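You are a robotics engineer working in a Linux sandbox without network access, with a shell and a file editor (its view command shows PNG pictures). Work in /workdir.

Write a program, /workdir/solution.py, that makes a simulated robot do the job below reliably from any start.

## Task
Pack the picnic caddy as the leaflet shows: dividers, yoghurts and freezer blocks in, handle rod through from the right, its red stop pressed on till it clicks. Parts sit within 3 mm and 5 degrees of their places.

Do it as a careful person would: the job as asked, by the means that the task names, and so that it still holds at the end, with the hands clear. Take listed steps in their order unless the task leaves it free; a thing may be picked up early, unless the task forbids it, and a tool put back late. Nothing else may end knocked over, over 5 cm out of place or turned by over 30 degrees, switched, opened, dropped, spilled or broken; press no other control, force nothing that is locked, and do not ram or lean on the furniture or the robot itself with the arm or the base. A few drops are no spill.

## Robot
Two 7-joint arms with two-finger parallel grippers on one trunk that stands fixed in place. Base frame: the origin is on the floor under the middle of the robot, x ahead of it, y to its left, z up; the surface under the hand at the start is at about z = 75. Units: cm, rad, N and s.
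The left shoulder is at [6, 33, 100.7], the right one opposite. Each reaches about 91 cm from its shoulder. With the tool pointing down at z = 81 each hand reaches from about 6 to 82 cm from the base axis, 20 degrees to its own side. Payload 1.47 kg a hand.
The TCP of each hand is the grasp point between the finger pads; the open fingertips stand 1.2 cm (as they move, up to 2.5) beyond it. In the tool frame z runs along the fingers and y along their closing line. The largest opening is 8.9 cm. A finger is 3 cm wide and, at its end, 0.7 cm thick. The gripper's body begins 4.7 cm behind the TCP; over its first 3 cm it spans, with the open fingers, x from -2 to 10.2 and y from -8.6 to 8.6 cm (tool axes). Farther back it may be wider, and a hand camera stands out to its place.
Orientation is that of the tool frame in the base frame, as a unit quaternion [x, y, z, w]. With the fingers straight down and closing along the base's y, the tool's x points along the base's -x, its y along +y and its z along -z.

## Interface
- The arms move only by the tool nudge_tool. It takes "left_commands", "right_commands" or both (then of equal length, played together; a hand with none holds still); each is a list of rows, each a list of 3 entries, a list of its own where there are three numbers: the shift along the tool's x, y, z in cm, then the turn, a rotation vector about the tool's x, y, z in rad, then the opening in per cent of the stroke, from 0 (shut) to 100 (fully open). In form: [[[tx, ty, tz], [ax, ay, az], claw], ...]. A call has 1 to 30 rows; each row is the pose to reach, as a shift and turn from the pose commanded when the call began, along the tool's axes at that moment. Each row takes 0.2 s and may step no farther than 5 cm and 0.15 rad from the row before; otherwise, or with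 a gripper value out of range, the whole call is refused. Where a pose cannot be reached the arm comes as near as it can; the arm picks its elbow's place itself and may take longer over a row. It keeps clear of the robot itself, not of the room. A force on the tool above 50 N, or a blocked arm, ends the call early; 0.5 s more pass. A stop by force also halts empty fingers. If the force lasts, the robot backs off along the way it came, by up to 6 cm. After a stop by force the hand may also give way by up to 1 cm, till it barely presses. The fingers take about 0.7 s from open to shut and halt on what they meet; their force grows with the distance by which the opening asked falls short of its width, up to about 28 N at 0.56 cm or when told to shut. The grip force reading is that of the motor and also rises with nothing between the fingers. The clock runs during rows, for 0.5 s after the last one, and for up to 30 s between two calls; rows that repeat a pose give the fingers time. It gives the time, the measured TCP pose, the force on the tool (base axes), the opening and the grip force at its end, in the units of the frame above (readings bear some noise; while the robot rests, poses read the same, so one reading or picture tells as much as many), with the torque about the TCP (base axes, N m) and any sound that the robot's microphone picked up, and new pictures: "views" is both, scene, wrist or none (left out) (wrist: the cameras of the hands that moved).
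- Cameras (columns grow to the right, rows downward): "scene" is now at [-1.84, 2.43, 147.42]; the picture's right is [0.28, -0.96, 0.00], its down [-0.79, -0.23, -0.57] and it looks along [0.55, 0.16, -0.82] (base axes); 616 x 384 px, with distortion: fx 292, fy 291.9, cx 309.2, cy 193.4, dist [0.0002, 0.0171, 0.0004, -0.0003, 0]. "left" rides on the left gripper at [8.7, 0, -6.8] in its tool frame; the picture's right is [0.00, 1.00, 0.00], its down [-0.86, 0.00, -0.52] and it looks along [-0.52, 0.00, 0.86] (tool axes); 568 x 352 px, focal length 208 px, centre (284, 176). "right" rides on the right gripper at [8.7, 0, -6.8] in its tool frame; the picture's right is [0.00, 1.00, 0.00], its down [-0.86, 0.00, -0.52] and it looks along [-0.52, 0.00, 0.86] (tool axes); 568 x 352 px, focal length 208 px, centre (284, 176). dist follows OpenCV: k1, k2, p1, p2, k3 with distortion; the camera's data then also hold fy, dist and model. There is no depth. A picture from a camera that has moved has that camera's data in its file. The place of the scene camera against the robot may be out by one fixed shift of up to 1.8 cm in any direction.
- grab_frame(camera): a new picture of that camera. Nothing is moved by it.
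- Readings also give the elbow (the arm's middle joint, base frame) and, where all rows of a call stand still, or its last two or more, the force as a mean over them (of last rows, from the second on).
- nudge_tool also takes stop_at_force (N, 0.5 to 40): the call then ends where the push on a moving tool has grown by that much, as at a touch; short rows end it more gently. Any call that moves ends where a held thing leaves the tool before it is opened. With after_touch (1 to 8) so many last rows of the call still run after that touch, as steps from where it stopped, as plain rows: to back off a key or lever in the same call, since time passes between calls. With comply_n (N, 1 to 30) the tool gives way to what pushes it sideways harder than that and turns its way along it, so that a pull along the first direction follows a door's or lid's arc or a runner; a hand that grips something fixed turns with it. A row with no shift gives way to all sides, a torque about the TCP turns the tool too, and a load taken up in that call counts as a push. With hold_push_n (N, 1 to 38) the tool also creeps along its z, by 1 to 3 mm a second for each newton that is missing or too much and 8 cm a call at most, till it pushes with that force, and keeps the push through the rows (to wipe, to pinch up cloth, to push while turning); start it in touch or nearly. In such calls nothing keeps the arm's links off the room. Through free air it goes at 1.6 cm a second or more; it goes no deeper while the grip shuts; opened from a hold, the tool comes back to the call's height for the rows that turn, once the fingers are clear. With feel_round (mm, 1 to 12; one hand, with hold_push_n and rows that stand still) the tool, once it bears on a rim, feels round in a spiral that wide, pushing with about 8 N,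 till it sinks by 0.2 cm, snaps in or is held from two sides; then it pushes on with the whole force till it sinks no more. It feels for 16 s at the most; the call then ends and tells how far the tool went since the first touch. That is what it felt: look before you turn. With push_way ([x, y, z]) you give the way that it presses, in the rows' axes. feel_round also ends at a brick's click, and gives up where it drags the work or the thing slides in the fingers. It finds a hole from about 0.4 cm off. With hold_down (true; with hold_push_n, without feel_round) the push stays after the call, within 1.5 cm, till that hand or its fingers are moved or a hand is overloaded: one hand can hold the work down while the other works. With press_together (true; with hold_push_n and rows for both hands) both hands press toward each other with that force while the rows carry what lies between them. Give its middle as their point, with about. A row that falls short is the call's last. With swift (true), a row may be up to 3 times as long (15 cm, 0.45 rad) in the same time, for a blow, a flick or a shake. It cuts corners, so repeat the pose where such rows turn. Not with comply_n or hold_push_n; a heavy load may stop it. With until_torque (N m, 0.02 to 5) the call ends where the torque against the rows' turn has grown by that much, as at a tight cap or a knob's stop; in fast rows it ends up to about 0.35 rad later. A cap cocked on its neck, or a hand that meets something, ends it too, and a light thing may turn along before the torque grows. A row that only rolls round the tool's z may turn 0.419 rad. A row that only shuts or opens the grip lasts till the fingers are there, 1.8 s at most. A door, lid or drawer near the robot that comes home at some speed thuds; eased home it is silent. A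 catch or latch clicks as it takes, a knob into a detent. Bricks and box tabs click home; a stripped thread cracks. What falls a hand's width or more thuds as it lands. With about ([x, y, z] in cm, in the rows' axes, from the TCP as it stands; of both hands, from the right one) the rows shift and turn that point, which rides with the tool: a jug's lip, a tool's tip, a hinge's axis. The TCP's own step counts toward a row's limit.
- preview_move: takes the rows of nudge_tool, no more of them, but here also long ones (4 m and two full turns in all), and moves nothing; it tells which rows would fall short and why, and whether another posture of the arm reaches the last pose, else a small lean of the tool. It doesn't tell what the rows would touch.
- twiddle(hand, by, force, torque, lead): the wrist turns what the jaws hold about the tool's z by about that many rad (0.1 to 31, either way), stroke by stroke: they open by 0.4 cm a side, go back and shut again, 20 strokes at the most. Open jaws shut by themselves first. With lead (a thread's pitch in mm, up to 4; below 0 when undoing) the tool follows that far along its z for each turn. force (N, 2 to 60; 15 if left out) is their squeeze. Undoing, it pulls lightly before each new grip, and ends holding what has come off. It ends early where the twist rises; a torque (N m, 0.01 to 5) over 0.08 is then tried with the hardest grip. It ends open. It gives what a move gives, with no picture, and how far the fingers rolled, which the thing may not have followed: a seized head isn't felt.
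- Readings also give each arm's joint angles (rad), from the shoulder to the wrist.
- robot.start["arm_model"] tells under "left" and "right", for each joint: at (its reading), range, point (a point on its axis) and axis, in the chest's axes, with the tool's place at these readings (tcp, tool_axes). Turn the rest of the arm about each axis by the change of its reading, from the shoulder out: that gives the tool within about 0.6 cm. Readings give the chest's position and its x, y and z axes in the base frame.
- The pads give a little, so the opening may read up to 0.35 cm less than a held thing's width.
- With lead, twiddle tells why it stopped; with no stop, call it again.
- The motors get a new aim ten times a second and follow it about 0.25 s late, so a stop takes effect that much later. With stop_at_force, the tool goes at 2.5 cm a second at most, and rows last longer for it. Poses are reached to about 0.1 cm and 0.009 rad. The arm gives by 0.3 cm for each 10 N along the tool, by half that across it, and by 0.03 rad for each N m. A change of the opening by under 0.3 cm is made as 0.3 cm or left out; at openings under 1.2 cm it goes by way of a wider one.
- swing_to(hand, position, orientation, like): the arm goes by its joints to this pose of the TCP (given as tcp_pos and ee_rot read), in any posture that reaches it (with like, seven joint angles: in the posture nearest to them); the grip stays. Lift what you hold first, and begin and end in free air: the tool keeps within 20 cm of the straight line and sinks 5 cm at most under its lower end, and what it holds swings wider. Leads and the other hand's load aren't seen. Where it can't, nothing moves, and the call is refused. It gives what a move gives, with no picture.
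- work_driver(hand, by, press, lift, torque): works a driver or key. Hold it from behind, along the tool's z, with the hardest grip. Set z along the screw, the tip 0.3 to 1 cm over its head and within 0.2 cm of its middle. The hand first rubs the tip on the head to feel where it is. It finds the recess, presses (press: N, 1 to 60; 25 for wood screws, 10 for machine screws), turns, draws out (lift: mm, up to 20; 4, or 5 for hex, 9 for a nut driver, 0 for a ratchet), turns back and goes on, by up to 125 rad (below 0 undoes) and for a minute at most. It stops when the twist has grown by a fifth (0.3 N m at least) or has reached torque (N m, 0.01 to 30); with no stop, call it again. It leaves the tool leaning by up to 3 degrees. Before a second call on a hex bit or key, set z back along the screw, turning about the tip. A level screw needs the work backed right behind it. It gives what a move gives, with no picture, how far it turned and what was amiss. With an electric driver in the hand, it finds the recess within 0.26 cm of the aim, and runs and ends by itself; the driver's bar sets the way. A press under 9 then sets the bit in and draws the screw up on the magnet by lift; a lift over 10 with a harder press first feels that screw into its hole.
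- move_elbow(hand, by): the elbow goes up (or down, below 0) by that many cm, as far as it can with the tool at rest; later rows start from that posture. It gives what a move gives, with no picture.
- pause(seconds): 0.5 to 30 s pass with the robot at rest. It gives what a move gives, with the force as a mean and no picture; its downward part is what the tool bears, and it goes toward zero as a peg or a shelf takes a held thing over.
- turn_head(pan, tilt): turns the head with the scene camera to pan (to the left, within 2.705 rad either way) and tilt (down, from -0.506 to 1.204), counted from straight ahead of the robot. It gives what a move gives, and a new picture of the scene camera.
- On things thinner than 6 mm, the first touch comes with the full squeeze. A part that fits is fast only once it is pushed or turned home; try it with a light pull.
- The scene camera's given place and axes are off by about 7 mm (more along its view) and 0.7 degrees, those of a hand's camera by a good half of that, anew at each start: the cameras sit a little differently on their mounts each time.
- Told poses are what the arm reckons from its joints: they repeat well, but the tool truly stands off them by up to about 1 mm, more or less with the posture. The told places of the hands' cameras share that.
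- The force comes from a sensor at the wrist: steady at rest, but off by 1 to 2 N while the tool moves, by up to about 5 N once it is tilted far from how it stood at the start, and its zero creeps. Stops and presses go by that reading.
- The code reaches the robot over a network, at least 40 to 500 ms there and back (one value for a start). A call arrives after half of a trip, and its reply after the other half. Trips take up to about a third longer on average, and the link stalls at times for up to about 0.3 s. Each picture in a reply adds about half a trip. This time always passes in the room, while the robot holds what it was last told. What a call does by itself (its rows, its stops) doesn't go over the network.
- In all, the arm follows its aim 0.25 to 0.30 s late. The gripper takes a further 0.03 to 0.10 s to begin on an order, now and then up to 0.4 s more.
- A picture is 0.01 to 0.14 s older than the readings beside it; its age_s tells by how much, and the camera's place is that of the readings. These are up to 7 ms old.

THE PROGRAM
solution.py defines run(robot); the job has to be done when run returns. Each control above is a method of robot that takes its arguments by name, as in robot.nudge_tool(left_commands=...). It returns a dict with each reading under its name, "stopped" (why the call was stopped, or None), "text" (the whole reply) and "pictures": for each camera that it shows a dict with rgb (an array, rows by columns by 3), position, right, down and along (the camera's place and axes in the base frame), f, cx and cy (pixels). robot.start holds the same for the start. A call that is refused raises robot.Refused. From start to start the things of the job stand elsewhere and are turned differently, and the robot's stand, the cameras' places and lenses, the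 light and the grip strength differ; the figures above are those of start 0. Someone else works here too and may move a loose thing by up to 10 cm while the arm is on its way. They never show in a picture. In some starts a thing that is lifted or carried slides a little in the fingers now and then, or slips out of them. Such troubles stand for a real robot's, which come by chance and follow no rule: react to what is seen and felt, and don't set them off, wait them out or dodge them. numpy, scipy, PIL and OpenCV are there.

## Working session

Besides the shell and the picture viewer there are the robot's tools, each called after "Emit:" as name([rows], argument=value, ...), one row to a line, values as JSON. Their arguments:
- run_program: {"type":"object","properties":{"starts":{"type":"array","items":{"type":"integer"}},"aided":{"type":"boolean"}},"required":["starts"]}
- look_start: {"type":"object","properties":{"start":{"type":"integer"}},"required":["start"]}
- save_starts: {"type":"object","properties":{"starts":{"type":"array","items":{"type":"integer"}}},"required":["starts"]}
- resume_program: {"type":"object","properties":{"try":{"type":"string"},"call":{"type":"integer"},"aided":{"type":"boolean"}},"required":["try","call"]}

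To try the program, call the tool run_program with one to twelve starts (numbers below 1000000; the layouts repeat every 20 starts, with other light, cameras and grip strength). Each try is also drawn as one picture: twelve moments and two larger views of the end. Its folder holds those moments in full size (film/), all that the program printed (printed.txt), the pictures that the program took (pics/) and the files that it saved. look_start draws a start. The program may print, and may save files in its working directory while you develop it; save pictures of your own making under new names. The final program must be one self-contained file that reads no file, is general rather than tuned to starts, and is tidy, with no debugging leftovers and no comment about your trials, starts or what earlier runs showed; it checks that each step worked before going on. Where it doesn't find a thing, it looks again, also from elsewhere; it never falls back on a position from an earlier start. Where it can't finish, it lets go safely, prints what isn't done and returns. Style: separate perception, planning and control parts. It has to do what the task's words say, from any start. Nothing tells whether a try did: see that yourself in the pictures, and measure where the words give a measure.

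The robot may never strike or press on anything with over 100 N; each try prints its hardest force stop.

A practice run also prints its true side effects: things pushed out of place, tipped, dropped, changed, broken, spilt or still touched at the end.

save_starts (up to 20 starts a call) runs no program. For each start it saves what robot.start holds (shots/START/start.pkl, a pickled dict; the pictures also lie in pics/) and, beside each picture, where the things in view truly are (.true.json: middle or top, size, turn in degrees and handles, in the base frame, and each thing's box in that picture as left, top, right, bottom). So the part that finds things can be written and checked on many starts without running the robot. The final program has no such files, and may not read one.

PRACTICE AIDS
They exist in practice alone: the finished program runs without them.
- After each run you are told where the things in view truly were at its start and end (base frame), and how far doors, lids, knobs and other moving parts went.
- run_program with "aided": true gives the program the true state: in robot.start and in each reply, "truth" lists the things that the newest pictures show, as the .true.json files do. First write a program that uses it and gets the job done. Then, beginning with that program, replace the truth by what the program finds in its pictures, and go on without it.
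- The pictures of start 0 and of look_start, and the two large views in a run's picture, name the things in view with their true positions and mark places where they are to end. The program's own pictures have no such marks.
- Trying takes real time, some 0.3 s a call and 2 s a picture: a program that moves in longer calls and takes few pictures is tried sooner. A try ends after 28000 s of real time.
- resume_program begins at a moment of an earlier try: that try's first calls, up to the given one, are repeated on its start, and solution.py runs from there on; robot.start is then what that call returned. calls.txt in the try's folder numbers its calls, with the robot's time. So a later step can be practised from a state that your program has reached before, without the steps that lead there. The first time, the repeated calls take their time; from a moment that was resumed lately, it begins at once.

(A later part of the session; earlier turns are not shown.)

View /workdir/runs/061_start1046/film.png

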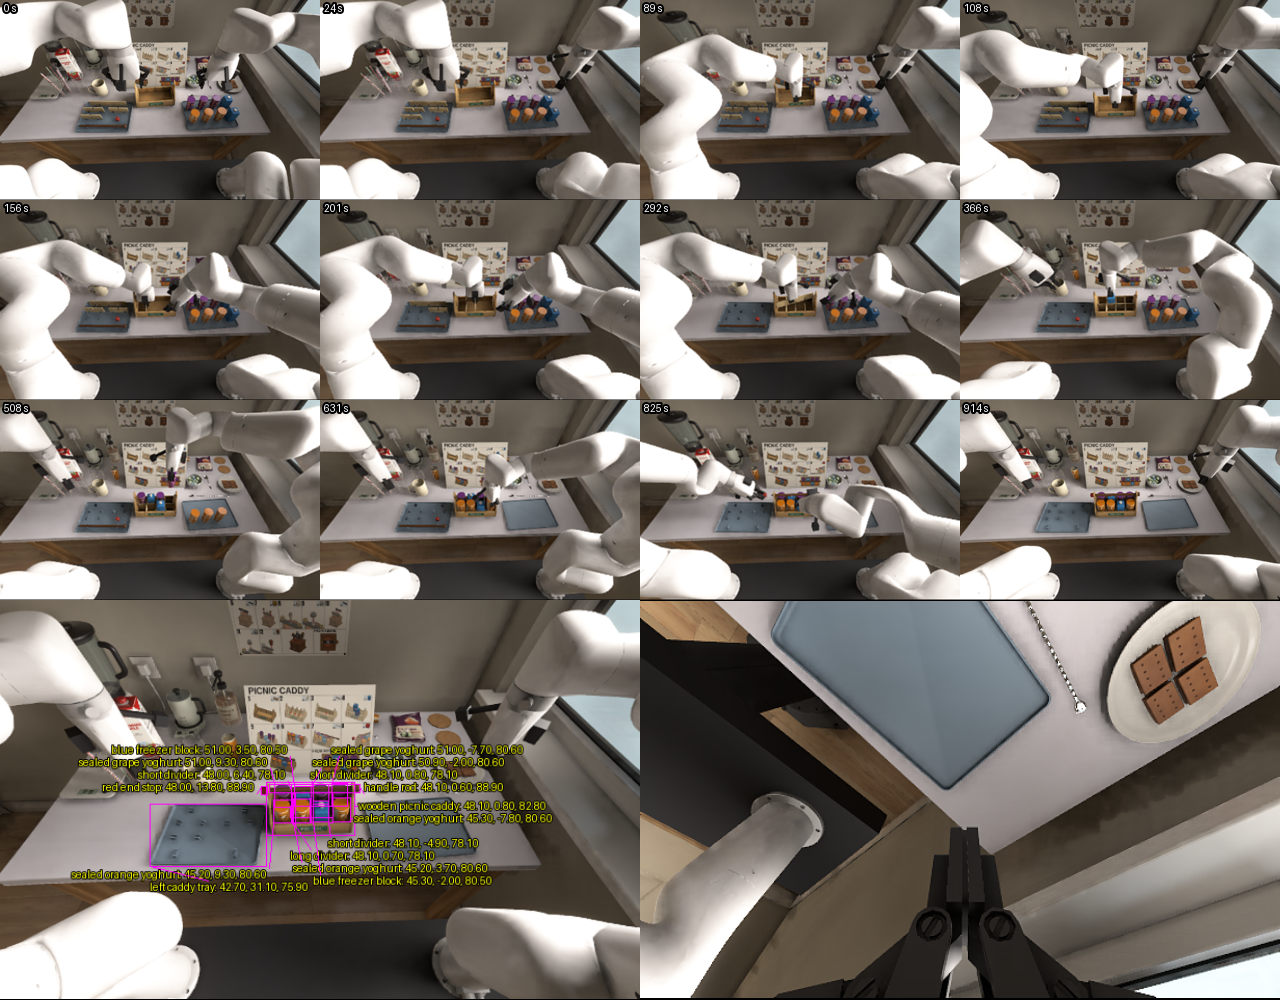

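Emit:
run_program(starts=[1048,1049,1050,1051,1052,1053,1054,1055,1056,1057,1058,1059])

```text
start 1048: the program ran to its end; ended at 1028 s after 486 calls; force stops 0; side effects: none; picture: runs/062_start1048/film.png
truly, at the start (base frame, cm): wooden picnic caddy middle [45.2, 11.1, 82.8], turned 145.0 degrees; short divider middle [42.7, 48.4, 77.8], turned -90.0 degrees; short divider middle [42.7, 33.6, 77.8], turned -90.0 degrees; short divider middle [37.7, 48.4, 77.8], turned -90.0 degrees; long divider middle [47.5, 41.0, 77.8], turned -90.0 degrees; handle rod middle [32.3, 41.0, 77.0], turned -74.0 degrees; sealed grape yoghurt middle [42.9, -10.5, 80.3], turned -89.0 degrees; sealed grape yoghurt middle [43.0, -18.1, 80.3], turned -89.0 degrees; sealed grape yoghurt middle [43.2, -25.7, 80.3], turned -89.0 degrees; blue freezer block middle [43.3, -33.3, 80.2], turned -89.0 degrees; sealed orange yoghurt middle [33.7, -10.7, 80.3], turned -89.0 degrees; sealed orange yoghurt middle [33.8, -18.3, 80.3], turned -89.0 degrees; sealed orange yoghurt middle [34.0, -25.9, 80.3], turned -89.0 degrees; blue freezer block middle [34.1, -33.5, 80.2], turned -89.0 degrees; red end stop middle [37.3, 33.6, 76.3], turned -90.0 degrees; right caddy tray middle [38.5, -22.0, 75.6], turned -89.0 degrees
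truly, at the end (base frame, cm): wooden picnic caddy middle [44.2, 11.2, 82.8], turned -91.0 degrees; short divider middle [44.3, 16.9, 78.1], turned -1.0 degrees; short divider middle [44.1, 5.5, 78.1], turned 179.0 degrees; short divider middle [44.2, 11.2, 78.1], turned -1.0 degrees; long divider middle [44.2, 11.2, 78.1], turned 89.0 degrees; handle rod middle [44.2, 11.1, 88.9], turned -1.0 degrees; sealed grape yoghurt middle [47.1, 19.8, 80.6], turned -91.0 degrees; sealed grape yoghurt middle [47.0, 8.4, 80.6], turned -91.0 degrees; sealed grape yoghurt middle [46.9, 2.6, 80.6], turned -91.0 degrees; blue freezer block middle [47.2, 14.0, 80.5], turned -91.0 degrees; sealed orange yoghurt middle [41.5, 19.7, 80.6], turned -91.0 degrees; sealed orange yoghurt middle [41.5, 14.2, 80.6], turned -91.0 degrees; sealed orange yoghurt middle [41.1, 2.8, 80.6], turned -91.0 degrees; blue freezer block middle [41.4, 8.5, 80.5], turned -91.0 degrees; red end stop middle [44.4, 24.3, 88.9], turned -1.0 degrees; left caddy tray middle [39.6, 41.0, 75.9], turned -90.0 degrees
The caddy is packed.

start 1049: the program ran to its end; ended at 1007 s after 454 calls; force stops 0; side effects: none; picture: runs/062_start1049/film.png
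truly, at the start (base frame, cm): wooden picnic caddy middle [53.8, 19.8, 82.8], turned -85.0 degrees; short divider middle [46.7, 57.2, 77.8], turned -89.0 degrees; short divider middle [47.0, 42.4, 77.8], turned -89.0 degrees; short divider middle [41.7, 57.1, 77.8], turned -89.0 degrees; long divider middle [51.6, 49.9, 77.8], turned -89.0 degrees; handle rod middle [36.4, 49.6, 77.0], turned -73.0 degrees; sealed grape yoghurt middle [48.9, 0.9, 80.3], turned -91.0 degrees; sealed grape yoghurt middle [48.8, -6.7, 80.3], turned -91.0 degrees; sealed grape yoghurt middle [48.8, -14.3, 80.3], turned -91.0 degrees; blue freezer block middle [48.7, -21.9, 80.2], turned -91.0 degrees; sealed orange yoghurt middle [39.7, 1.0, 80.3], turned -91.0 degrees; sealed orange yoghurt middle [39.6, -6.6, 80.3], turned -91.0 degrees; sealed orange yoghurt middle [39.6, -14.2, 80.3], turned -91.0 degrees; blue freezer block middle [39.5, -21.8, 80.2], turned -91.0 degrees; red end stop middle [41.6, 42.3, 76.3], turned -89.0 degrees; right caddy tray middle [44.2, -10.5, 75.6], turned -91.0 degrees
truly, at the end (base frame, cm): wooden picnic caddy middle [53.8, 20.1, 82.8], turned -85.0 degrees; short divider middle [53.8, 20.0, 78.1], turned 5.0 degrees; short divider middle [53.3, 25.7, 78.1], turned 5.0 degrees; short divider middle [54.3, 14.4, 78.1], turned 5.0 degrees; long divider middle [53.8, 20.0, 78.1], turned 95.0 degrees; handle rod middle [53.8, 20.0, 88.9], turned 5.0 degrees; sealed grape yoghurt middle [56.8, 17.6, 80.6], turned -85.0 degrees; sealed grape yoghurt middle [55.8, 28.9, 80.6], turned -84.0 degrees; sealed grape yoghurt middle [57.4, 12.0, 80.6], turned -86.0 degrees; blue freezer block middle [51.1, 17.1, 80.5], turned -84.0 degrees; sealed orange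 yoghurt middle [50.2, 28.3, 80.6], turned -85.0 degrees; sealed orange yoghurt middle [50.8, 22.8, 80.6], turned -85.0 degrees; sealed orange yoghurt middle [51.7, 11.5, 80.6], turned -85.0 degrees; blue freezer block middle [56.5, 23.1, 80.5], turned -85.0 degrees; red end stop middle [52.7, 33.1, 88.9], turned 5.0 degrees; left caddy tray middle [43.6, 49.8, 75.9], turned -89.0 degrees
The caddy is packed.

start 1050: the program ran to its end; ended at 895 s after 437 calls; force stops 0; side effects: none; picture: runs/062_start1050/film.png
truly, at the start (base frame, cm): wooden picnic caddy middle [49.6, 0.4, 82.8], turned 138.0 degrees; short divider middle [46.0, 41.1, 77.8], turned -88.0 degrees; short divider middle [46.4, 26.3, 77.8], turned -88.0 degrees; short divider middle [41.0, 41.0, 77.8], turned -88.0 degrees; long divider middle [51.0, 33.9, 77.8], turned -88.0 degrees; handle rod middle [35.8, 33.4, 77.0], turned -72.0 degrees; sealed grape yoghurt middle [47.5, -20.1, 80.3], turned -88.0 degrees; sealed grape yoghurt middle [47.8, -27.7, 80.3], turned -88.0 degrees; sealed grape yoghurt middle [48.1, -35.3, 80.3], turned -88.0 degrees; blue freezer block middle [48.3, -42.9, 80.2], turned -88.0 degrees; sealed orange yoghurt middle [38.4, -20.4, 80.3], turned -88.0 degrees; sealed orange yoghurt middle [38.6, -28.0, 80.3], turned -88.0 degrees; sealed orange yoghurt middle [38.9, -35.6, 80.3], turned -88.0 degrees; blue freezer block middle [39.1, -43.2, 80.2], turned -88.0 degrees; red end stop middle [41.0, 26.2, 76.3], turned -88.0 degrees; right caddy tray middle [43.3, -31.6, 75.6], turned -88.0 degrees
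truly, at the end (base frame, cm): wooden picnic caddy middle [48.2, 0.2, 82.8], turned -90.0 degrees; short divider middle [48.2, -5.5, 78.1], turned 0.0 degrees; short divider middle [48.2, 5.9, 78.1], turned 0.0 degrees; short divider middle [48.2, 0.2, 78.1], turned 0.0 degrees; long divider middle [48.2, 0.2, 78.1], turned -90.0 degrees; handle rod middle [48.2, 0.1, 88.9], turned -154.0 degrees; sealed grape yoghurt middle [51.1, -2.6, 80.6], turned -90.0 degrees; sealed grape yoghurt middle [51.0, 8.7, 80.6], turned -90.0 degrees; sealed grape yoghurt middle [51.0, -8.2, 80.6], turned -89.0 degrees; blue freezer block middle [45.4, -2.5, 80.5], turned -90.0 degrees; sealed orange yoghurt middle [45.4, 3.0, 80.6], turned 90.0 degrees; sealed orange yoghurt middle [45.4, 8.8, 80.6], turned -90.0 degrees; sealed orange yoghurt middle [45.3, -8.2, 80.6], turned -89.0 degrees; blue freezer block middle [51.1, 3.1, 80.5], turned -91.0 degrees; red end stop middle [48.2, 13.3, 88.9], turned 0.0 degrees; right caddy tray middle [43.3, -31.6, 75.6], turned -88.0 degrees
The caddy is packed.

start 1051: the program ran to its end; ended at 1081 s after 491 calls; force stops 0; side effects: none; picture: runs/062_start1051/film.png
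truly, at the start (base frame, cm): wooden picnic caddy middle [51.6, 26.6, 82.8], turned -81.0 degrees; short divider middle [46.2, 64.1, 77.8], turned -88.0 degrees; short divider middle [46.6, 49.3, 77.8], turned -88.0 degrees; short divider middle [41.2, 63.9, 77.8], turned -88.0 degrees; long divider middle [51.2, 56.8, 77.8], turned -88.0 degrees; handle rod middle [36.0, 56.4, 77.0], turned -73.0 degrees; sealed grape yoghurt middle [48.0, 1.2, 80.3], turned -92.0 degrees; sealed grape yoghurt middle [47.7, -6.4, 80.3], turned -92.0 degrees; sealed grape yoghurt middle [47.4, -14.0, 80.3], turned -92.0 degrees; blue freezer block middle [47.1, -21.6, 80.2], turned -92.0 degrees; sealed orange yoghurt middle [38.8, 1.5, 80.3], turned -92.0 degrees; sealed orange yoghurt middle [38.5, -6.1, 80.3], turned -92.0 degrees; sealed orange yoghurt middle [38.2, -13.6, 80.3], turned -92.0 degrees; blue freezer block middle [37.9, -21.2, 80.2], turned -92.0 degrees; red end stop middle [41.2, 49.1, 76.3], turned -88.0 degrees; right caddy tray middle [43.0, -10.0, 75.6], turned -92.0 degrees
truly, at the end (base frame, cm): wooden picnic caddy middle [48.2, 26.8, 82.8], turned -90.0 degrees; short divider middle [48.2, 26.8, 78.1], turned -180.0 degrees; short divider middle [48.2, 32.5, 78.1], turned -180.0 degrees; short divider middle [48.2, 21.1, 78.1], turned -180.0 degrees; long divider middle [48.2, 26.8, 78.1], turned -90.0 degrees; handle rod middle [48.2, 26.6, 88.9], turned -179.0 degrees; sealed grape yoghurt middle [51.1, 23.9, 80.6], turned -90.0 degrees; sealed grape yoghurt middle [51.0, 35.3, 80.6], turned -91.0 degrees; sealed grape yoghurt middle [51.1, 18.4, 80.6], turned -90.0 degrees; blue freezer block middle [45.4, 24.0, 80.5], turned -89.0 degrees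; sealed orange yoghurt middle [45.4, 35.3, 80.6], turned -91.0 degrees; sealed orange yoghurt middle [45.4, 29.5, 80.6], turned -91.0 degrees; sealed orange yoghurt middle [45.5, 18.3, 80.6], turned -91.0 degrees; blue freezer block middle [51.2, 29.6, 80.5], turned -91.0 degrees; red end stop middle [48.1, 39.8, 88.9], turned 0.0 degrees; paper straw middle [62.2, 78.1, 85.8], turned -84.0 degrees
The caddy is packed.

start 1052: the program ran to its end; ended at 1339 s after 615 calls; force stops 0; side effects: none; picture: runs/062_start1052/film.png
truly, at the start (base frame, cm): wooden picnic caddy middle [55.0, 8.4, 82.8], turned -103.0 degrees; short divider middle [46.9, 46.0, 77.8], turned -90.0 degrees; short divider middle [46.9, 31.2, 77.8], turned -90.0 degrees; short divider middle [41.9, 46.0, 77.8], turned -90.0 degrees; long divider middle [51.7, 38.6, 77.8], turned -90.0 degrees; handle rod middle [36.5, 38.6, 77.0], turned -74.0 degrees; sealed grape yoghurt middle [47.3, -13.8, 80.3], turned -88.0 degrees; sealed grape yoghurt middle [47.6, -21.4, 80.3], turned -88.0 degrees; sealed grape yoghurt middle [47.8, -29.0, 80.3], turned -88.0 degrees; blue freezer block middle [48.1, -36.6, 80.2], turned -88.0 degrees; sealed orange yoghurt middle [38.1, -14.1, 80.3], turned -88.0 degrees; sealed orange yoghurt middle [38.4, -21.7, 80.3], turned -88.0 degrees; sealed orange yoghurt middle [38.6, -29.3, 80.3], turned -88.0 degrees; blue freezer block middle [38.9, -36.9, 80.2], turned -88.0 degrees; red end stop middle [41.5, 31.2, 76.3], turned -90.0 degrees; right caddy tray middle [43.1, -25.3, 75.6], turned -88.0 degrees
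truly, at the end (base frame, cm): wooden picnic caddy middle [48.2, 8.6, 82.8], turned -91.0 degrees; short divider middle [48.3, 14.2, 78.1], turned -1.0 degrees; short divider middle [48.1, 2.8, 78.1], turned 179.0 degrees; short divider middle [48.2, 8.6, 78.1], turned -1.0 degrees; long divider middle [48.2, 8.6, 78.1], turned 89.0 degrees; handle rod middle [48.2, 8.4, 88.9], turned -23.0 degrees; sealed grape yoghurt middle [51.1, 16.9, 80.6], turned -92.0 degrees; sealed grape yoghurt middle [51.0, 5.7, 80.6], turned -91.0 degrees; sealed grape yoghurt middle [50.9, -0.1, 80.6], turned -95.0 degrees; blue freezer block middle [45.2, 5.9, 80.5], turned -90.0 degrees; sealed orange yoghurt middle [45.7, 17.2, 80.6], turned -93.0 degrees; sealed orange yoghurt middle [45.5, 11.4, 80.6], turned -95.0 degrees; sealed orange yoghurt middle [45.2, 0.2, 80.6], turned -92.0 degrees; blue freezer block middle [51.2, 11.4, 80.5], turned -93.0 degrees; red end stop middle [48.4, 21.6, 88.9], turned -1.0 degrees; left caddy tray middle [43.6, 38.6, 75.9], turned -90.0 degrees
put in the orange yoghurt: the fingers met something on their way to the orange yoghurt
put in all yoghurts and freezer blocks: the fingers met something on their way to the orange yoghurt
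The caddy is packed.

start 1053: the program ran to its end; ended at 863 s after 417 calls; force stops 0; side effects: none; picture: runs/062_start1053/film.png
truly, at the start (base frame, cm): wooden picnic caddy middle [53.0, 5.0, 82.8], turned -96.0 degrees; short divider middle [46.9, 43.5, 77.8], turned -91.0 degrees; short divider middle [46.6, 28.7, 77.8], turned -91.0 degrees; short divider middle [41.9, 43.6, 77.8], turned -91.0 degrees; long divider middle [51.6, 36.0, 77.8], turned -91.0 degrees; handle rod middle [36.4, 36.3, 77.0], turned -75.0 degrees; sealed grape yoghurt middle [48.4, -14.1, 80.3], turned -92.0 degrees; sealed grape yoghurt middle [48.1, -21.6, 80.3], turned -92.0 degrees; sealed grape yoghurt middle [47.9, -29.2, 80.3], turned -92.0 degrees; blue freezer block middle [47.6, -36.8, 80.2], turned -92.0 degrees; sealed orange yoghurt middle [39.2, -13.7, 80.3], turned -92.0 degrees; sealed orange yoghurt middle [38.9, -21.3, 80.3], turned -92.0 degrees; sealed orange yoghurt middle [38.7, -28.9, 80.3], turned -92.0 degrees; blue freezer block middle [38.4, -36.5, 80.2], turned -92.0 degrees; red end stop middle [41.2, 28.8, 76.3], turned -91.0 degrees; right caddy tray middle [43.4, -25.3, 75.6], turned -92.0 degrees
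truly, at the end (base frame, cm): wooden picnic caddy middle [53.0, 5.0, 82.8], turned -96.0 degrees; short divider middle [52.5, -0.7, 78.1], turned -6.0 degrees; short divider middle [53.6, 10.7, 78.1], turned -6.0 degrees; short divider middle [53.0, 5.0, 78.1], turned -6.0 degrees; long divider middle [53.1, 5.0, 78.1], turned 84.0 degrees; handle rod middle [53.0, 4.8, 88.9], turned 174.0 degrees; sealed grape yoghurt middle [56.8, 13.1, 80.6], turned -96.0 degrees; sealed grape yoghurt middle [55.6, 1.9, 80.6], turned -94.0 degrees; sealed grape yoghurt middle [55.1, -3.7, 80.6], turned -96.0 degrees; blue freezer block middle [50.0, 2.5, 80.5], turned -96.0 degrees; sealed orange yoghurt middle [51.1, 13.7, 80.6], turned -96.0 degrees; sealed orange yoghurt middle [50.5, 8.2, 80.6], turned -96.0 degrees; sealed orange yoghurt middle [49.4, -3.1, 80.6], turned -94.0 degrees; blue freezer block middle [56.3, 7.6, 80.5], turned -98.0 degrees; red end stop middle [54.4, 17.9, 88.9], turned -6.0 degrees; left caddy tray middle [43.5, 36.2, 75.9], turned -91.0 degrees
The caddy is packed.

start 1054: the program ran to its end; ended at 1049 s after 437 calls; force stops 0; side effects: none; picture: runs/062_start1054/film.png
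truly, at the start (base frame, cm): wooden picnic caddy middle [39.8, 7.1, 82.8], turned -90.0 degrees; short divider middle [35.8, 44.9, 77.8], turned -87.0 degrees; short divider middle [36.4, 30.1, 77.8], turned -87.0 degrees; short divider middle [30.8, 44.7, 77.8], turned -87.0 degrees; long divider middle [40.9, 37.7, 77.8], turned -87.0 degrees; handle rod middle [25.7, 37.1, 77.0], turned -72.0 degrees; sealed grape yoghurt middle [38.2, -12.7, 80.3], turned -92.0 degrees; sealed grape yoghurt middle [38.0, -20.3, 80.3], turned -92.0 degrees; sealed grape yoghurt middle [37.7, -27.9, 80.3], turned -92.0 degrees; blue freezer block middle [37.5, -35.5, 80.2], turned -92.0 degrees; sealed orange yoghurt middle [29.0, -12.4, 80.3], turned -92.0 degrees; sealed orange yoghurt middle [28.8, -20.0, 80.3], turned -92.0 degrees; sealed orange yoghurt middle [28.5, -27.6, 80.3], turned -92.0 degrees; blue freezer block middle [28.3, -35.2, 80.2], turned -92.0 degrees; red end stop middle [31.0, 29.9, 76.3], turned -87.0 degrees; right caddy tray middle [33.2, -23.9, 75.6], turned -92.0 degrees
truly, at the end (base frame, cm): wooden picnic caddy middle [39.9, 7.1, 82.8], turned -90.0 degrees; short divider middle [39.9, 12.8, 78.1], turned 0.0 degrees; short divider middle [39.9, 7.1, 78.1], turned 180.0 degrees; short divider middle [39.9, 1.4, 78.1], turned 0.0 degrees; long divider middle [39.9, 7.1, 78.1], turned -90.0 degrees; handle rod middle [39.9, 6.9, 88.9], turned 179.0 degrees; sealed grape yoghurt middle [42.7, 15.5, 80.6], turned -90.0 degrees; sealed grape yoghurt middle [42.7, 4.2, 80.6], turned -90.0 degrees; sealed grape yoghurt middle [42.7, -1.4, 80.6], turned -90.0 degrees; blue freezer block middle [42.8, 10.0, 80.5], turned -91.0 degrees; sealed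 orange yoghurt middle [37.2, 15.6, 80.6], turned -90.0 degrees; sealed orange yoghurt middle [37.1, 9.9, 80.6], turned -90.0 degrees; sealed orange yoghurt middle [37.1, -1.3, 80.6], turned -90.0 degrees; blue freezer block middle [37.0, 4.3, 80.5], turned -90.0 degrees; red end stop middle [39.9, 20.1, 88.9], turned 0.0 degrees; mug middle [52.0, 44.5, 79.7], turned 110.0 degrees
The caddy is packed.

start 1055: the program ran to its end; ended at 1168 s after 480 calls; force stops 0; side effects: none; picture: runs/062_start1055/film.png
truly, at the start (base frame, cm): wooden picnic caddy middle [59.4, 10.6, 82.8], turned -92.0 degrees; short divider middle [56.9, 50.7, 77.8], turned -88.0 degrees; short divider middle [57.3, 35.9, 77.8], turned -88.0 degrees; short divider middle [51.9, 50.6, 77.8], turned -88.0 degrees; long divider middle [61.9, 43.5, 77.8], turned -88.0 degrees; handle rod middle [46.7, 43.0, 77.0], turned -72.0 degrees; sealed grape yoghurt middle [59.1, -8.6, 80.3], turned -90.0 degrees; sealed grape yoghurt middle [59.1, -16.2, 80.3], turned -90.0 degrees; sealed grape yoghurt middle [59.1, -23.8, 80.3], turned -90.0 degrees; blue freezer block middle [59.1, -31.4, 80.2], turned -90.0 degrees; sealed orange yoghurt middle [49.9, -8.6, 80.3], turned -90.0 degrees; sealed orange yoghurt middle [49.9, -16.2, 80.3], turned -90.0 degrees; sealed orange yoghurt middle [49.9, -23.8, 80.3], turned -90.0 degrees; blue freezer block middle [49.9, -31.4, 80.2], turned -90.0 degrees; red end stop middle [52.0, 35.8, 76.3], turned -88.0 degrees; right caddy tray middle [54.5, -20.0, 75.6], turned -90.0 degrees
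truly, at the end (base frame, cm): wooden picnic caddy middle [59.5, 11.0, 82.8], turned -93.0 degrees; short divider middle [59.5, 11.0, 78.1], turned -3.0 degrees; short divider middle [59.7, 16.7, 78.1], turned -3.0 degrees; short divider middle [59.2, 5.4, 78.1], turned -3.0 degrees; long divider middle [59.5, 11.0, 78.1], turned 87.0 degrees; handle rod middle [59.5, 10.8, 88.9], turned 177.0 degrees; sealed grape yoghurt middle [62.7, 19.4, 80.6], turned -93.0 degrees; sealed grape yoghurt middle [62.2, 8.1, 80.6], turned -93.0 degrees; sealed grape yoghurt middle [61.9, 2.4, 80.6], turned -91.0 degrees; blue freezer block middle [56.5, 8.4, 80.5], turned -89.0 degrees; sealed orange yoghurt middle [57.0, 19.7, 80.6], turned -93.0 degrees; sealed orange yoghurt middle [56.7, 13.9, 80.6], turned -94.0 degrees; sealed orange yoghurt middle [56.2, 2.8, 80.6], turned -92.0 degrees; blue freezer block middle [62.5, 13.7, 80.5], turned -93.0 degrees; red end stop middle [60.1, 24.0, 88.9], turned -3.0 degrees; left caddy tray middle [53.7, 43.2, 75.9], turned -88.0 degrees
put in the freezer block: the right hand fell short by 40.2 cm (stopped in row 4 (right hand): the held thing left the tool; the commanded pose is now the measured one)
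The caddy is packed.

start 1056: the program ran to its end; ended at 1018 s after 451 calls; force stops 0; side effects: none; picture: runs/062_start1056/film.png
truly, at the start (base frame, cm): wooden picnic caddy middle [40.9, 15.4, 82.8], turned 95.0 degrees; short divider middle [35.7, 54.3, 77.8], turned -89.0 degrees; short divider middle [35.9, 39.5, 77.8], turned -89.0 degrees; short divider middle [30.7, 54.2, 77.8], turned -89.0 degrees; long divider middle [40.6, 46.9, 77.8], turned -89.0 degrees; handle rod middle [25.4, 46.7, 77.0], turned -73.0 degrees; sealed grape yoghurt middle [37.5, -4.6, 80.3], turned -89.0 degrees; sealed grape yoghurt middle [37.6, -12.2, 80.3], turned -89.0 degrees; sealed grape yoghurt middle [37.8, -19.8, 80.3], turned -89.0 degrees; blue freezer block middle [38.0, -27.4, 80.2], turned -89.0 degrees; sealed orange yoghurt middle [28.3, -4.8, 80.3], turned -89.0 degrees; sealed orange yoghurt middle [28.4, -12.4, 80.3], turned -89.0 degrees; sealed orange yoghurt middle [28.6, -20.0, 80.3], turned -89.0 degrees; blue freezer block middle [28.8, -27.6, 80.2], turned -89.0 degrees; red end stop middle [30.5, 39.4, 76.3], turned -89.0 degrees; caddy leaflet middle [65.5, 15.5, 88.3], turned -90.0 degrees
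truly, at the end (base frame, cm): wooden picnic caddy middle [39.5, 15.4, 82.8], turned -90.0 degrees; short divider middle [39.5, 21.0, 78.1], turned 0.0 degrees; short divider middle [39.6, 9.6, 78.1], turned 0.0 degrees; short divider middle [39.5, 15.4, 78.1], turned -180.0 degrees; long divider middle [39.5, 15.3, 78.1], turned -90.0 degrees; handle rod middle [39.5, 15.2, 88.9], turned 0.0 degrees; sealed grape yoghurt middle [42.3, 23.9, 80.6], turned -90.0 degrees; sealed grape yoghurt middle [42.4, 12.6, 80.6], turned -90.0 degrees; sealed grape yoghurt middle [42.5, 6.9, 80.6], turned -91.0 degrees; blue freezer block middle [42.5, 18.3, 80.5], turned -91.0 degrees; sealed orange yoghurt middle [36.6, 23.8, 80.6], turned -90.0 degrees; sealed orange yoghurt middle [36.6, 18.2, 80.6], turned -90.0 degrees; sealed orange yoghurt middle [36.8, 6.8, 80.6], turned -90.0 degrees; blue freezer block middle [36.8, 12.4, 80.5], turned -90.0 degrees; red end stop middle [39.4, 28.4, 88.9], turned 0.0 degrees; mug middle [52.0, 54.5, 79.7], turned 110.0 degrees
put in the short divider: the short divider is not where it was
The caddy is packed.

start 1057: the program ran to its end; ended at 530 s after 210 calls; force stops 0; side effects: none; picture: runs/062_start1057/film.png
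truly, at the start (base frame, cm): wooden picnic caddy middle [48.2, 6.0, 82.8], turned -76.0 degrees; short divider middle [40.4, 44.5, 77.8], turned -89.0 degrees; short divider middle [40.7, 29.7, 77.8], turned -89.0 degrees; short divider middle [35.4, 44.4, 77.8], turned -89.0 degrees; long divider middle [45.4, 37.2, 77.8], turned -89.0 degrees; handle rod middle [30.2, 36.9, 77.0], turned -73.0 degrees; sealed grape yoghurt middle [43.8, -13.2, 80.3], turned -90.0 degrees; sealed grape yoghurt middle [43.8, -20.8, 80.3], turned -90.0 degrees; sealed grape yoghurt middle [43.8, -28.4, 80.3], turned -90.0 degrees; blue freezer block middle [43.8, -36.0, 80.2], turned -90.0 degrees; sealed orange yoghurt middle [34.6, -13.1, 80.3], turned -90.0 degrees; sealed orange yoghurt middle [34.6, -20.7, 80.3], turned -90.0 degrees; sealed orange yoghurt middle [34.6, -28.3, 80.3], turned -90.0 degrees; blue freezer block middle [34.6, -35.9, 80.2], turned -90.0 degrees; red end stop middle [35.3, 29.6, 76.3], turned -89.0 degrees; right caddy tray middle [39.2, -24.5, 75.6], turned -90.0 degrees
truly, at the end (base frame, cm): wooden picnic caddy middle [44.1, 2.6, 82.8], turned -91.0 degrees; short divider middle [44.2, 2.6, 78.1], turned -1.0 degrees; short divider middle [44.3, 8.3, 78.1], turned -1.0 degrees; short divider middle [41.6, 17.1, 80.4], turned -81.0 degrees; long divider middle [45.3, 37.2, 77.8], turned -89.0 degrees; handle rod middle [30.1, 36.9, 77.0], turned -90.0 degrees; sealed grape yoghurt middle [43.9, -13.2, 80.3], turned -90.0 degrees; sealed grape yoghurt middle [43.8, -20.8, 80.3], turned -90.0 degrees; sealed grape yoghurt middle [43.8, -28.4, 80.3], turned -90.0 degrees; blue freezer block middle [43.7, -36.0, 80.2], turned -90.0 degrees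; sealed orange yoghurt middle [34.7, -13.2, 80.3], turned -90.0 degrees; sealed orange yoghurt middle [34.6, -20.8, 80.3], turned -90.0 degrees; sealed orange yoghurt middle [34.6, -28.4, 80.3], turned -90.0 degrees; blue freezer block middle [34.5, -36.0, 80.2], turned -90.0 degrees; red end stop middle [35.3, 29.6, 76.3], turned -89.0 degrees; left caddy tray middle [37.3, 37.0, 75.9], turned -89.0 degrees
put in the short divider: the caddy is not where it was
recover: the left hand fell short by 23.3 cm (stopped in row 14 (left hand): the held thing left the tool; the commanded pose is now the measured one)
put in the short divider: the short divider slipped out of the left hand
put in the short divider: there is no way to take the short divider
put in the short divider: there is no way to take the short divider
put in the short divider: there is no way to take the short divider
put in the short divider: there is no way to take the short divider
put in the short divider: there is no way to take the short divider
put in the short divider: there is no way to take the short divider
Not done: put in the short divider; put in the long divider; put in the freezer block; put in the freezer block; put in the grape yoghurt; put in the grape yoghurt; put in the grape yoghurt; put in the orange yoghurt; put in the orange yoghurt; put in the orange yoghurt; put in all yoghurts and freezer blocks; thread the rod; press the stop on; check the result

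start 1058: the program ran to its end; ended at 1030 s after 499 calls; force stops 0; side effects: none; picture: runs/062_start1058/film.png
truly, at the start (base frame, cm): wooden picnic caddy middle [55.8, 15.1, 82.8], turned -70.0 degrees; short divider middle [52.2, 55.6, 77.8], turned -93.0 degrees; short divider middle [51.6, 40.8, 77.8], turned -93.0 degrees; short divider middle [47.2, 55.9, 77.8], turned -93.0 degrees; long divider middle [56.7, 48.0, 77.8], turned -93.0 degrees; handle rod middle [41.5, 48.7, 77.0], turned -77.0 degrees; sealed grape yoghurt middle [52.7, -4.1, 80.3], turned -91.0 degrees; sealed grape yoghurt middle [52.6, -11.7, 80.3], turned -91.0 degrees; sealed grape yoghurt middle [52.5, -19.3, 80.3], turned -91.0 degrees; blue freezer block middle [52.5, -26.9, 80.2], turned -91.0 degrees; sealed orange yoghurt middle [43.5, -4.0, 80.3], turned -91.0 degrees; sealed orange yoghurt middle [43.4, -11.6, 80.3], turned -91.0 degrees; sealed orange yoghurt middle [43.3, -19.2, 80.3], turned -91.0 degrees; blue freezer block middle [43.3, -26.8, 80.2], turned -91.0 degrees; red end stop middle [46.2, 41.1, 76.3], turned -93.0 degrees; right caddy tray middle [48.0, -15.4, 75.6], turned -91.0 degrees
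truly, at the end (base frame, cm): wooden picnic caddy middle [53.4, 14.5, 82.8], turned -91.0 degrees; short divider middle [53.4, 14.5, 78.1], turned -1.0 degrees; short divider middle [53.5, 20.2, 78.1], turned -1.0 degrees; short divider middle [53.3, 8.8, 78.1], turned -1.0 degrees; long divider middle [53.4, 14.5, 78.1], turned 89.0 degrees; handle rod middle [53.4, 14.3, 88.9], turned 1.0 degrees; sealed grape yoghurt middle [56.4, 22.9, 80.6], turned -91.0 degrees; sealed grape yoghurt middle [56.3, 11.6, 80.6], turned -92.0 degrees; sealed grape yoghurt middle [56.1, 6.0, 80.6], turned -91.0 degrees; blue freezer block middle [50.6, 11.8, 80.5], turned -90.0 degrees; sealed orange yoghurt middle [50.7, 23.1, 80.6], turned -92.0 degrees; sealed orange yoghurt middle [50.6, 17.4, 80.6], turned -91.0 degrees; sealed orange yoghurt middle [50.5, 6.1, 80.6], turned -91.0 degrees; blue freezer block middle [56.3, 17.3, 80.5], turned -91.0 degrees; red end stop middle [53.6, 27.5, 88.9], turned -1.0 degrees; left caddy tray middle [48.7, 48.4, 75.9], turned -93.0 degrees
put in the short divider: the caddy is not where it was
The caddy is packed.

start 1059: the program ran to its end; ended at 1031 s after 505 calls; force stops 0; side effects: none; picture: runs/062_start1059/film.png
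truly, at the start (base frame, cm): wooden picnic caddy middle [49.5, 5.1, 82.8], turned -72.0 degrees; short divider middle [45.7, 46.0, 77.8], turned -87.0 degrees; short divider middle [46.5, 31.2, 77.8], turned -87.0 degrees; short divider middle [40.7, 45.7, 77.8], turned -87.0 degrees; long divider middle [50.9, 38.8, 77.8], turned -87.0 degrees; handle rod middle [35.7, 38.1, 77.0], turned -71.0 degrees; sealed grape yoghurt middle [47.3, -17.0, 80.3], turned -91.0 degrees; sealed grape yoghurt middle [47.2, -24.6, 80.3], turned -91.0 degrees; sealed grape yoghurt middle [47.0, -32.2, 80.3], turned -91.0 degrees; blue freezer block middle [46.9, -39.8, 80.2], turned -91.0 degrees; sealed orange yoghurt middle [38.1, -16.9, 80.3], turned -91.0 degrees; sealed orange yoghurt middle [38.0, -24.5, 80.3], turned -91.0 degrees; sealed orange yoghurt middle [37.9, -32.1, 80.3], turned -91.0 degrees; blue freezer block middle [37.7, -39.7, 80.2], turned -91.0 degrees; red end stop middle [41.1, 30.9, 76.3], turned -87.0 degrees; right caddy tray middle [42.5, -28.3, 75.6], turned -91.0 degrees
truly, at the end (base frame, cm): wooden picnic caddy middle [47.6, 5.2, 82.8], turned -91.0 degrees; short divider middle [47.5, -0.6, 78.1], turned -1.0 degrees; short divider middle [47.6, 10.8, 78.1], turned -1.0 degrees; short divider middle [47.6, 5.1, 78.1], turned -1.0 degrees; long divider middle [47.6, 5.1, 78.1], turned -91.0 degrees; handle rod middle [47.6, 5.0, 88.9], turned -1.0 degrees; sealed grape yoghurt middle [50.5, 13.5, 80.6], turned -91.0 degrees; sealed grape yoghurt middle [50.4, 2.3, 80.6], turned -91.0 degrees; sealed grape yoghurt middle [50.2, -3.3, 80.6], turned -91.0 degrees; blue freezer block middle [50.4, 8.0, 80.5], turned -91.0 degrees; sealed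 orange yoghurt middle [44.9, 13.6, 80.6], turned -90.0 degrees; sealed orange yoghurt middle [44.8, 8.1, 80.6], turned -91.0 degrees; sealed orange yoghurt middle [44.6, -3.3, 80.6], turned -90.0 degrees; blue freezer block middle [44.8, 2.4, 80.5], turned -89.0 degrees; red end stop middle [47.7, 18.2, 88.9], turned -1.0 degrees; left caddy tray middle [42.9, 38.5, 75.9], turned -87.0 degrees
put in the short divider: the short divider is not where it was
press the stop on: the stop is not where it was
The caddy is packed.
```

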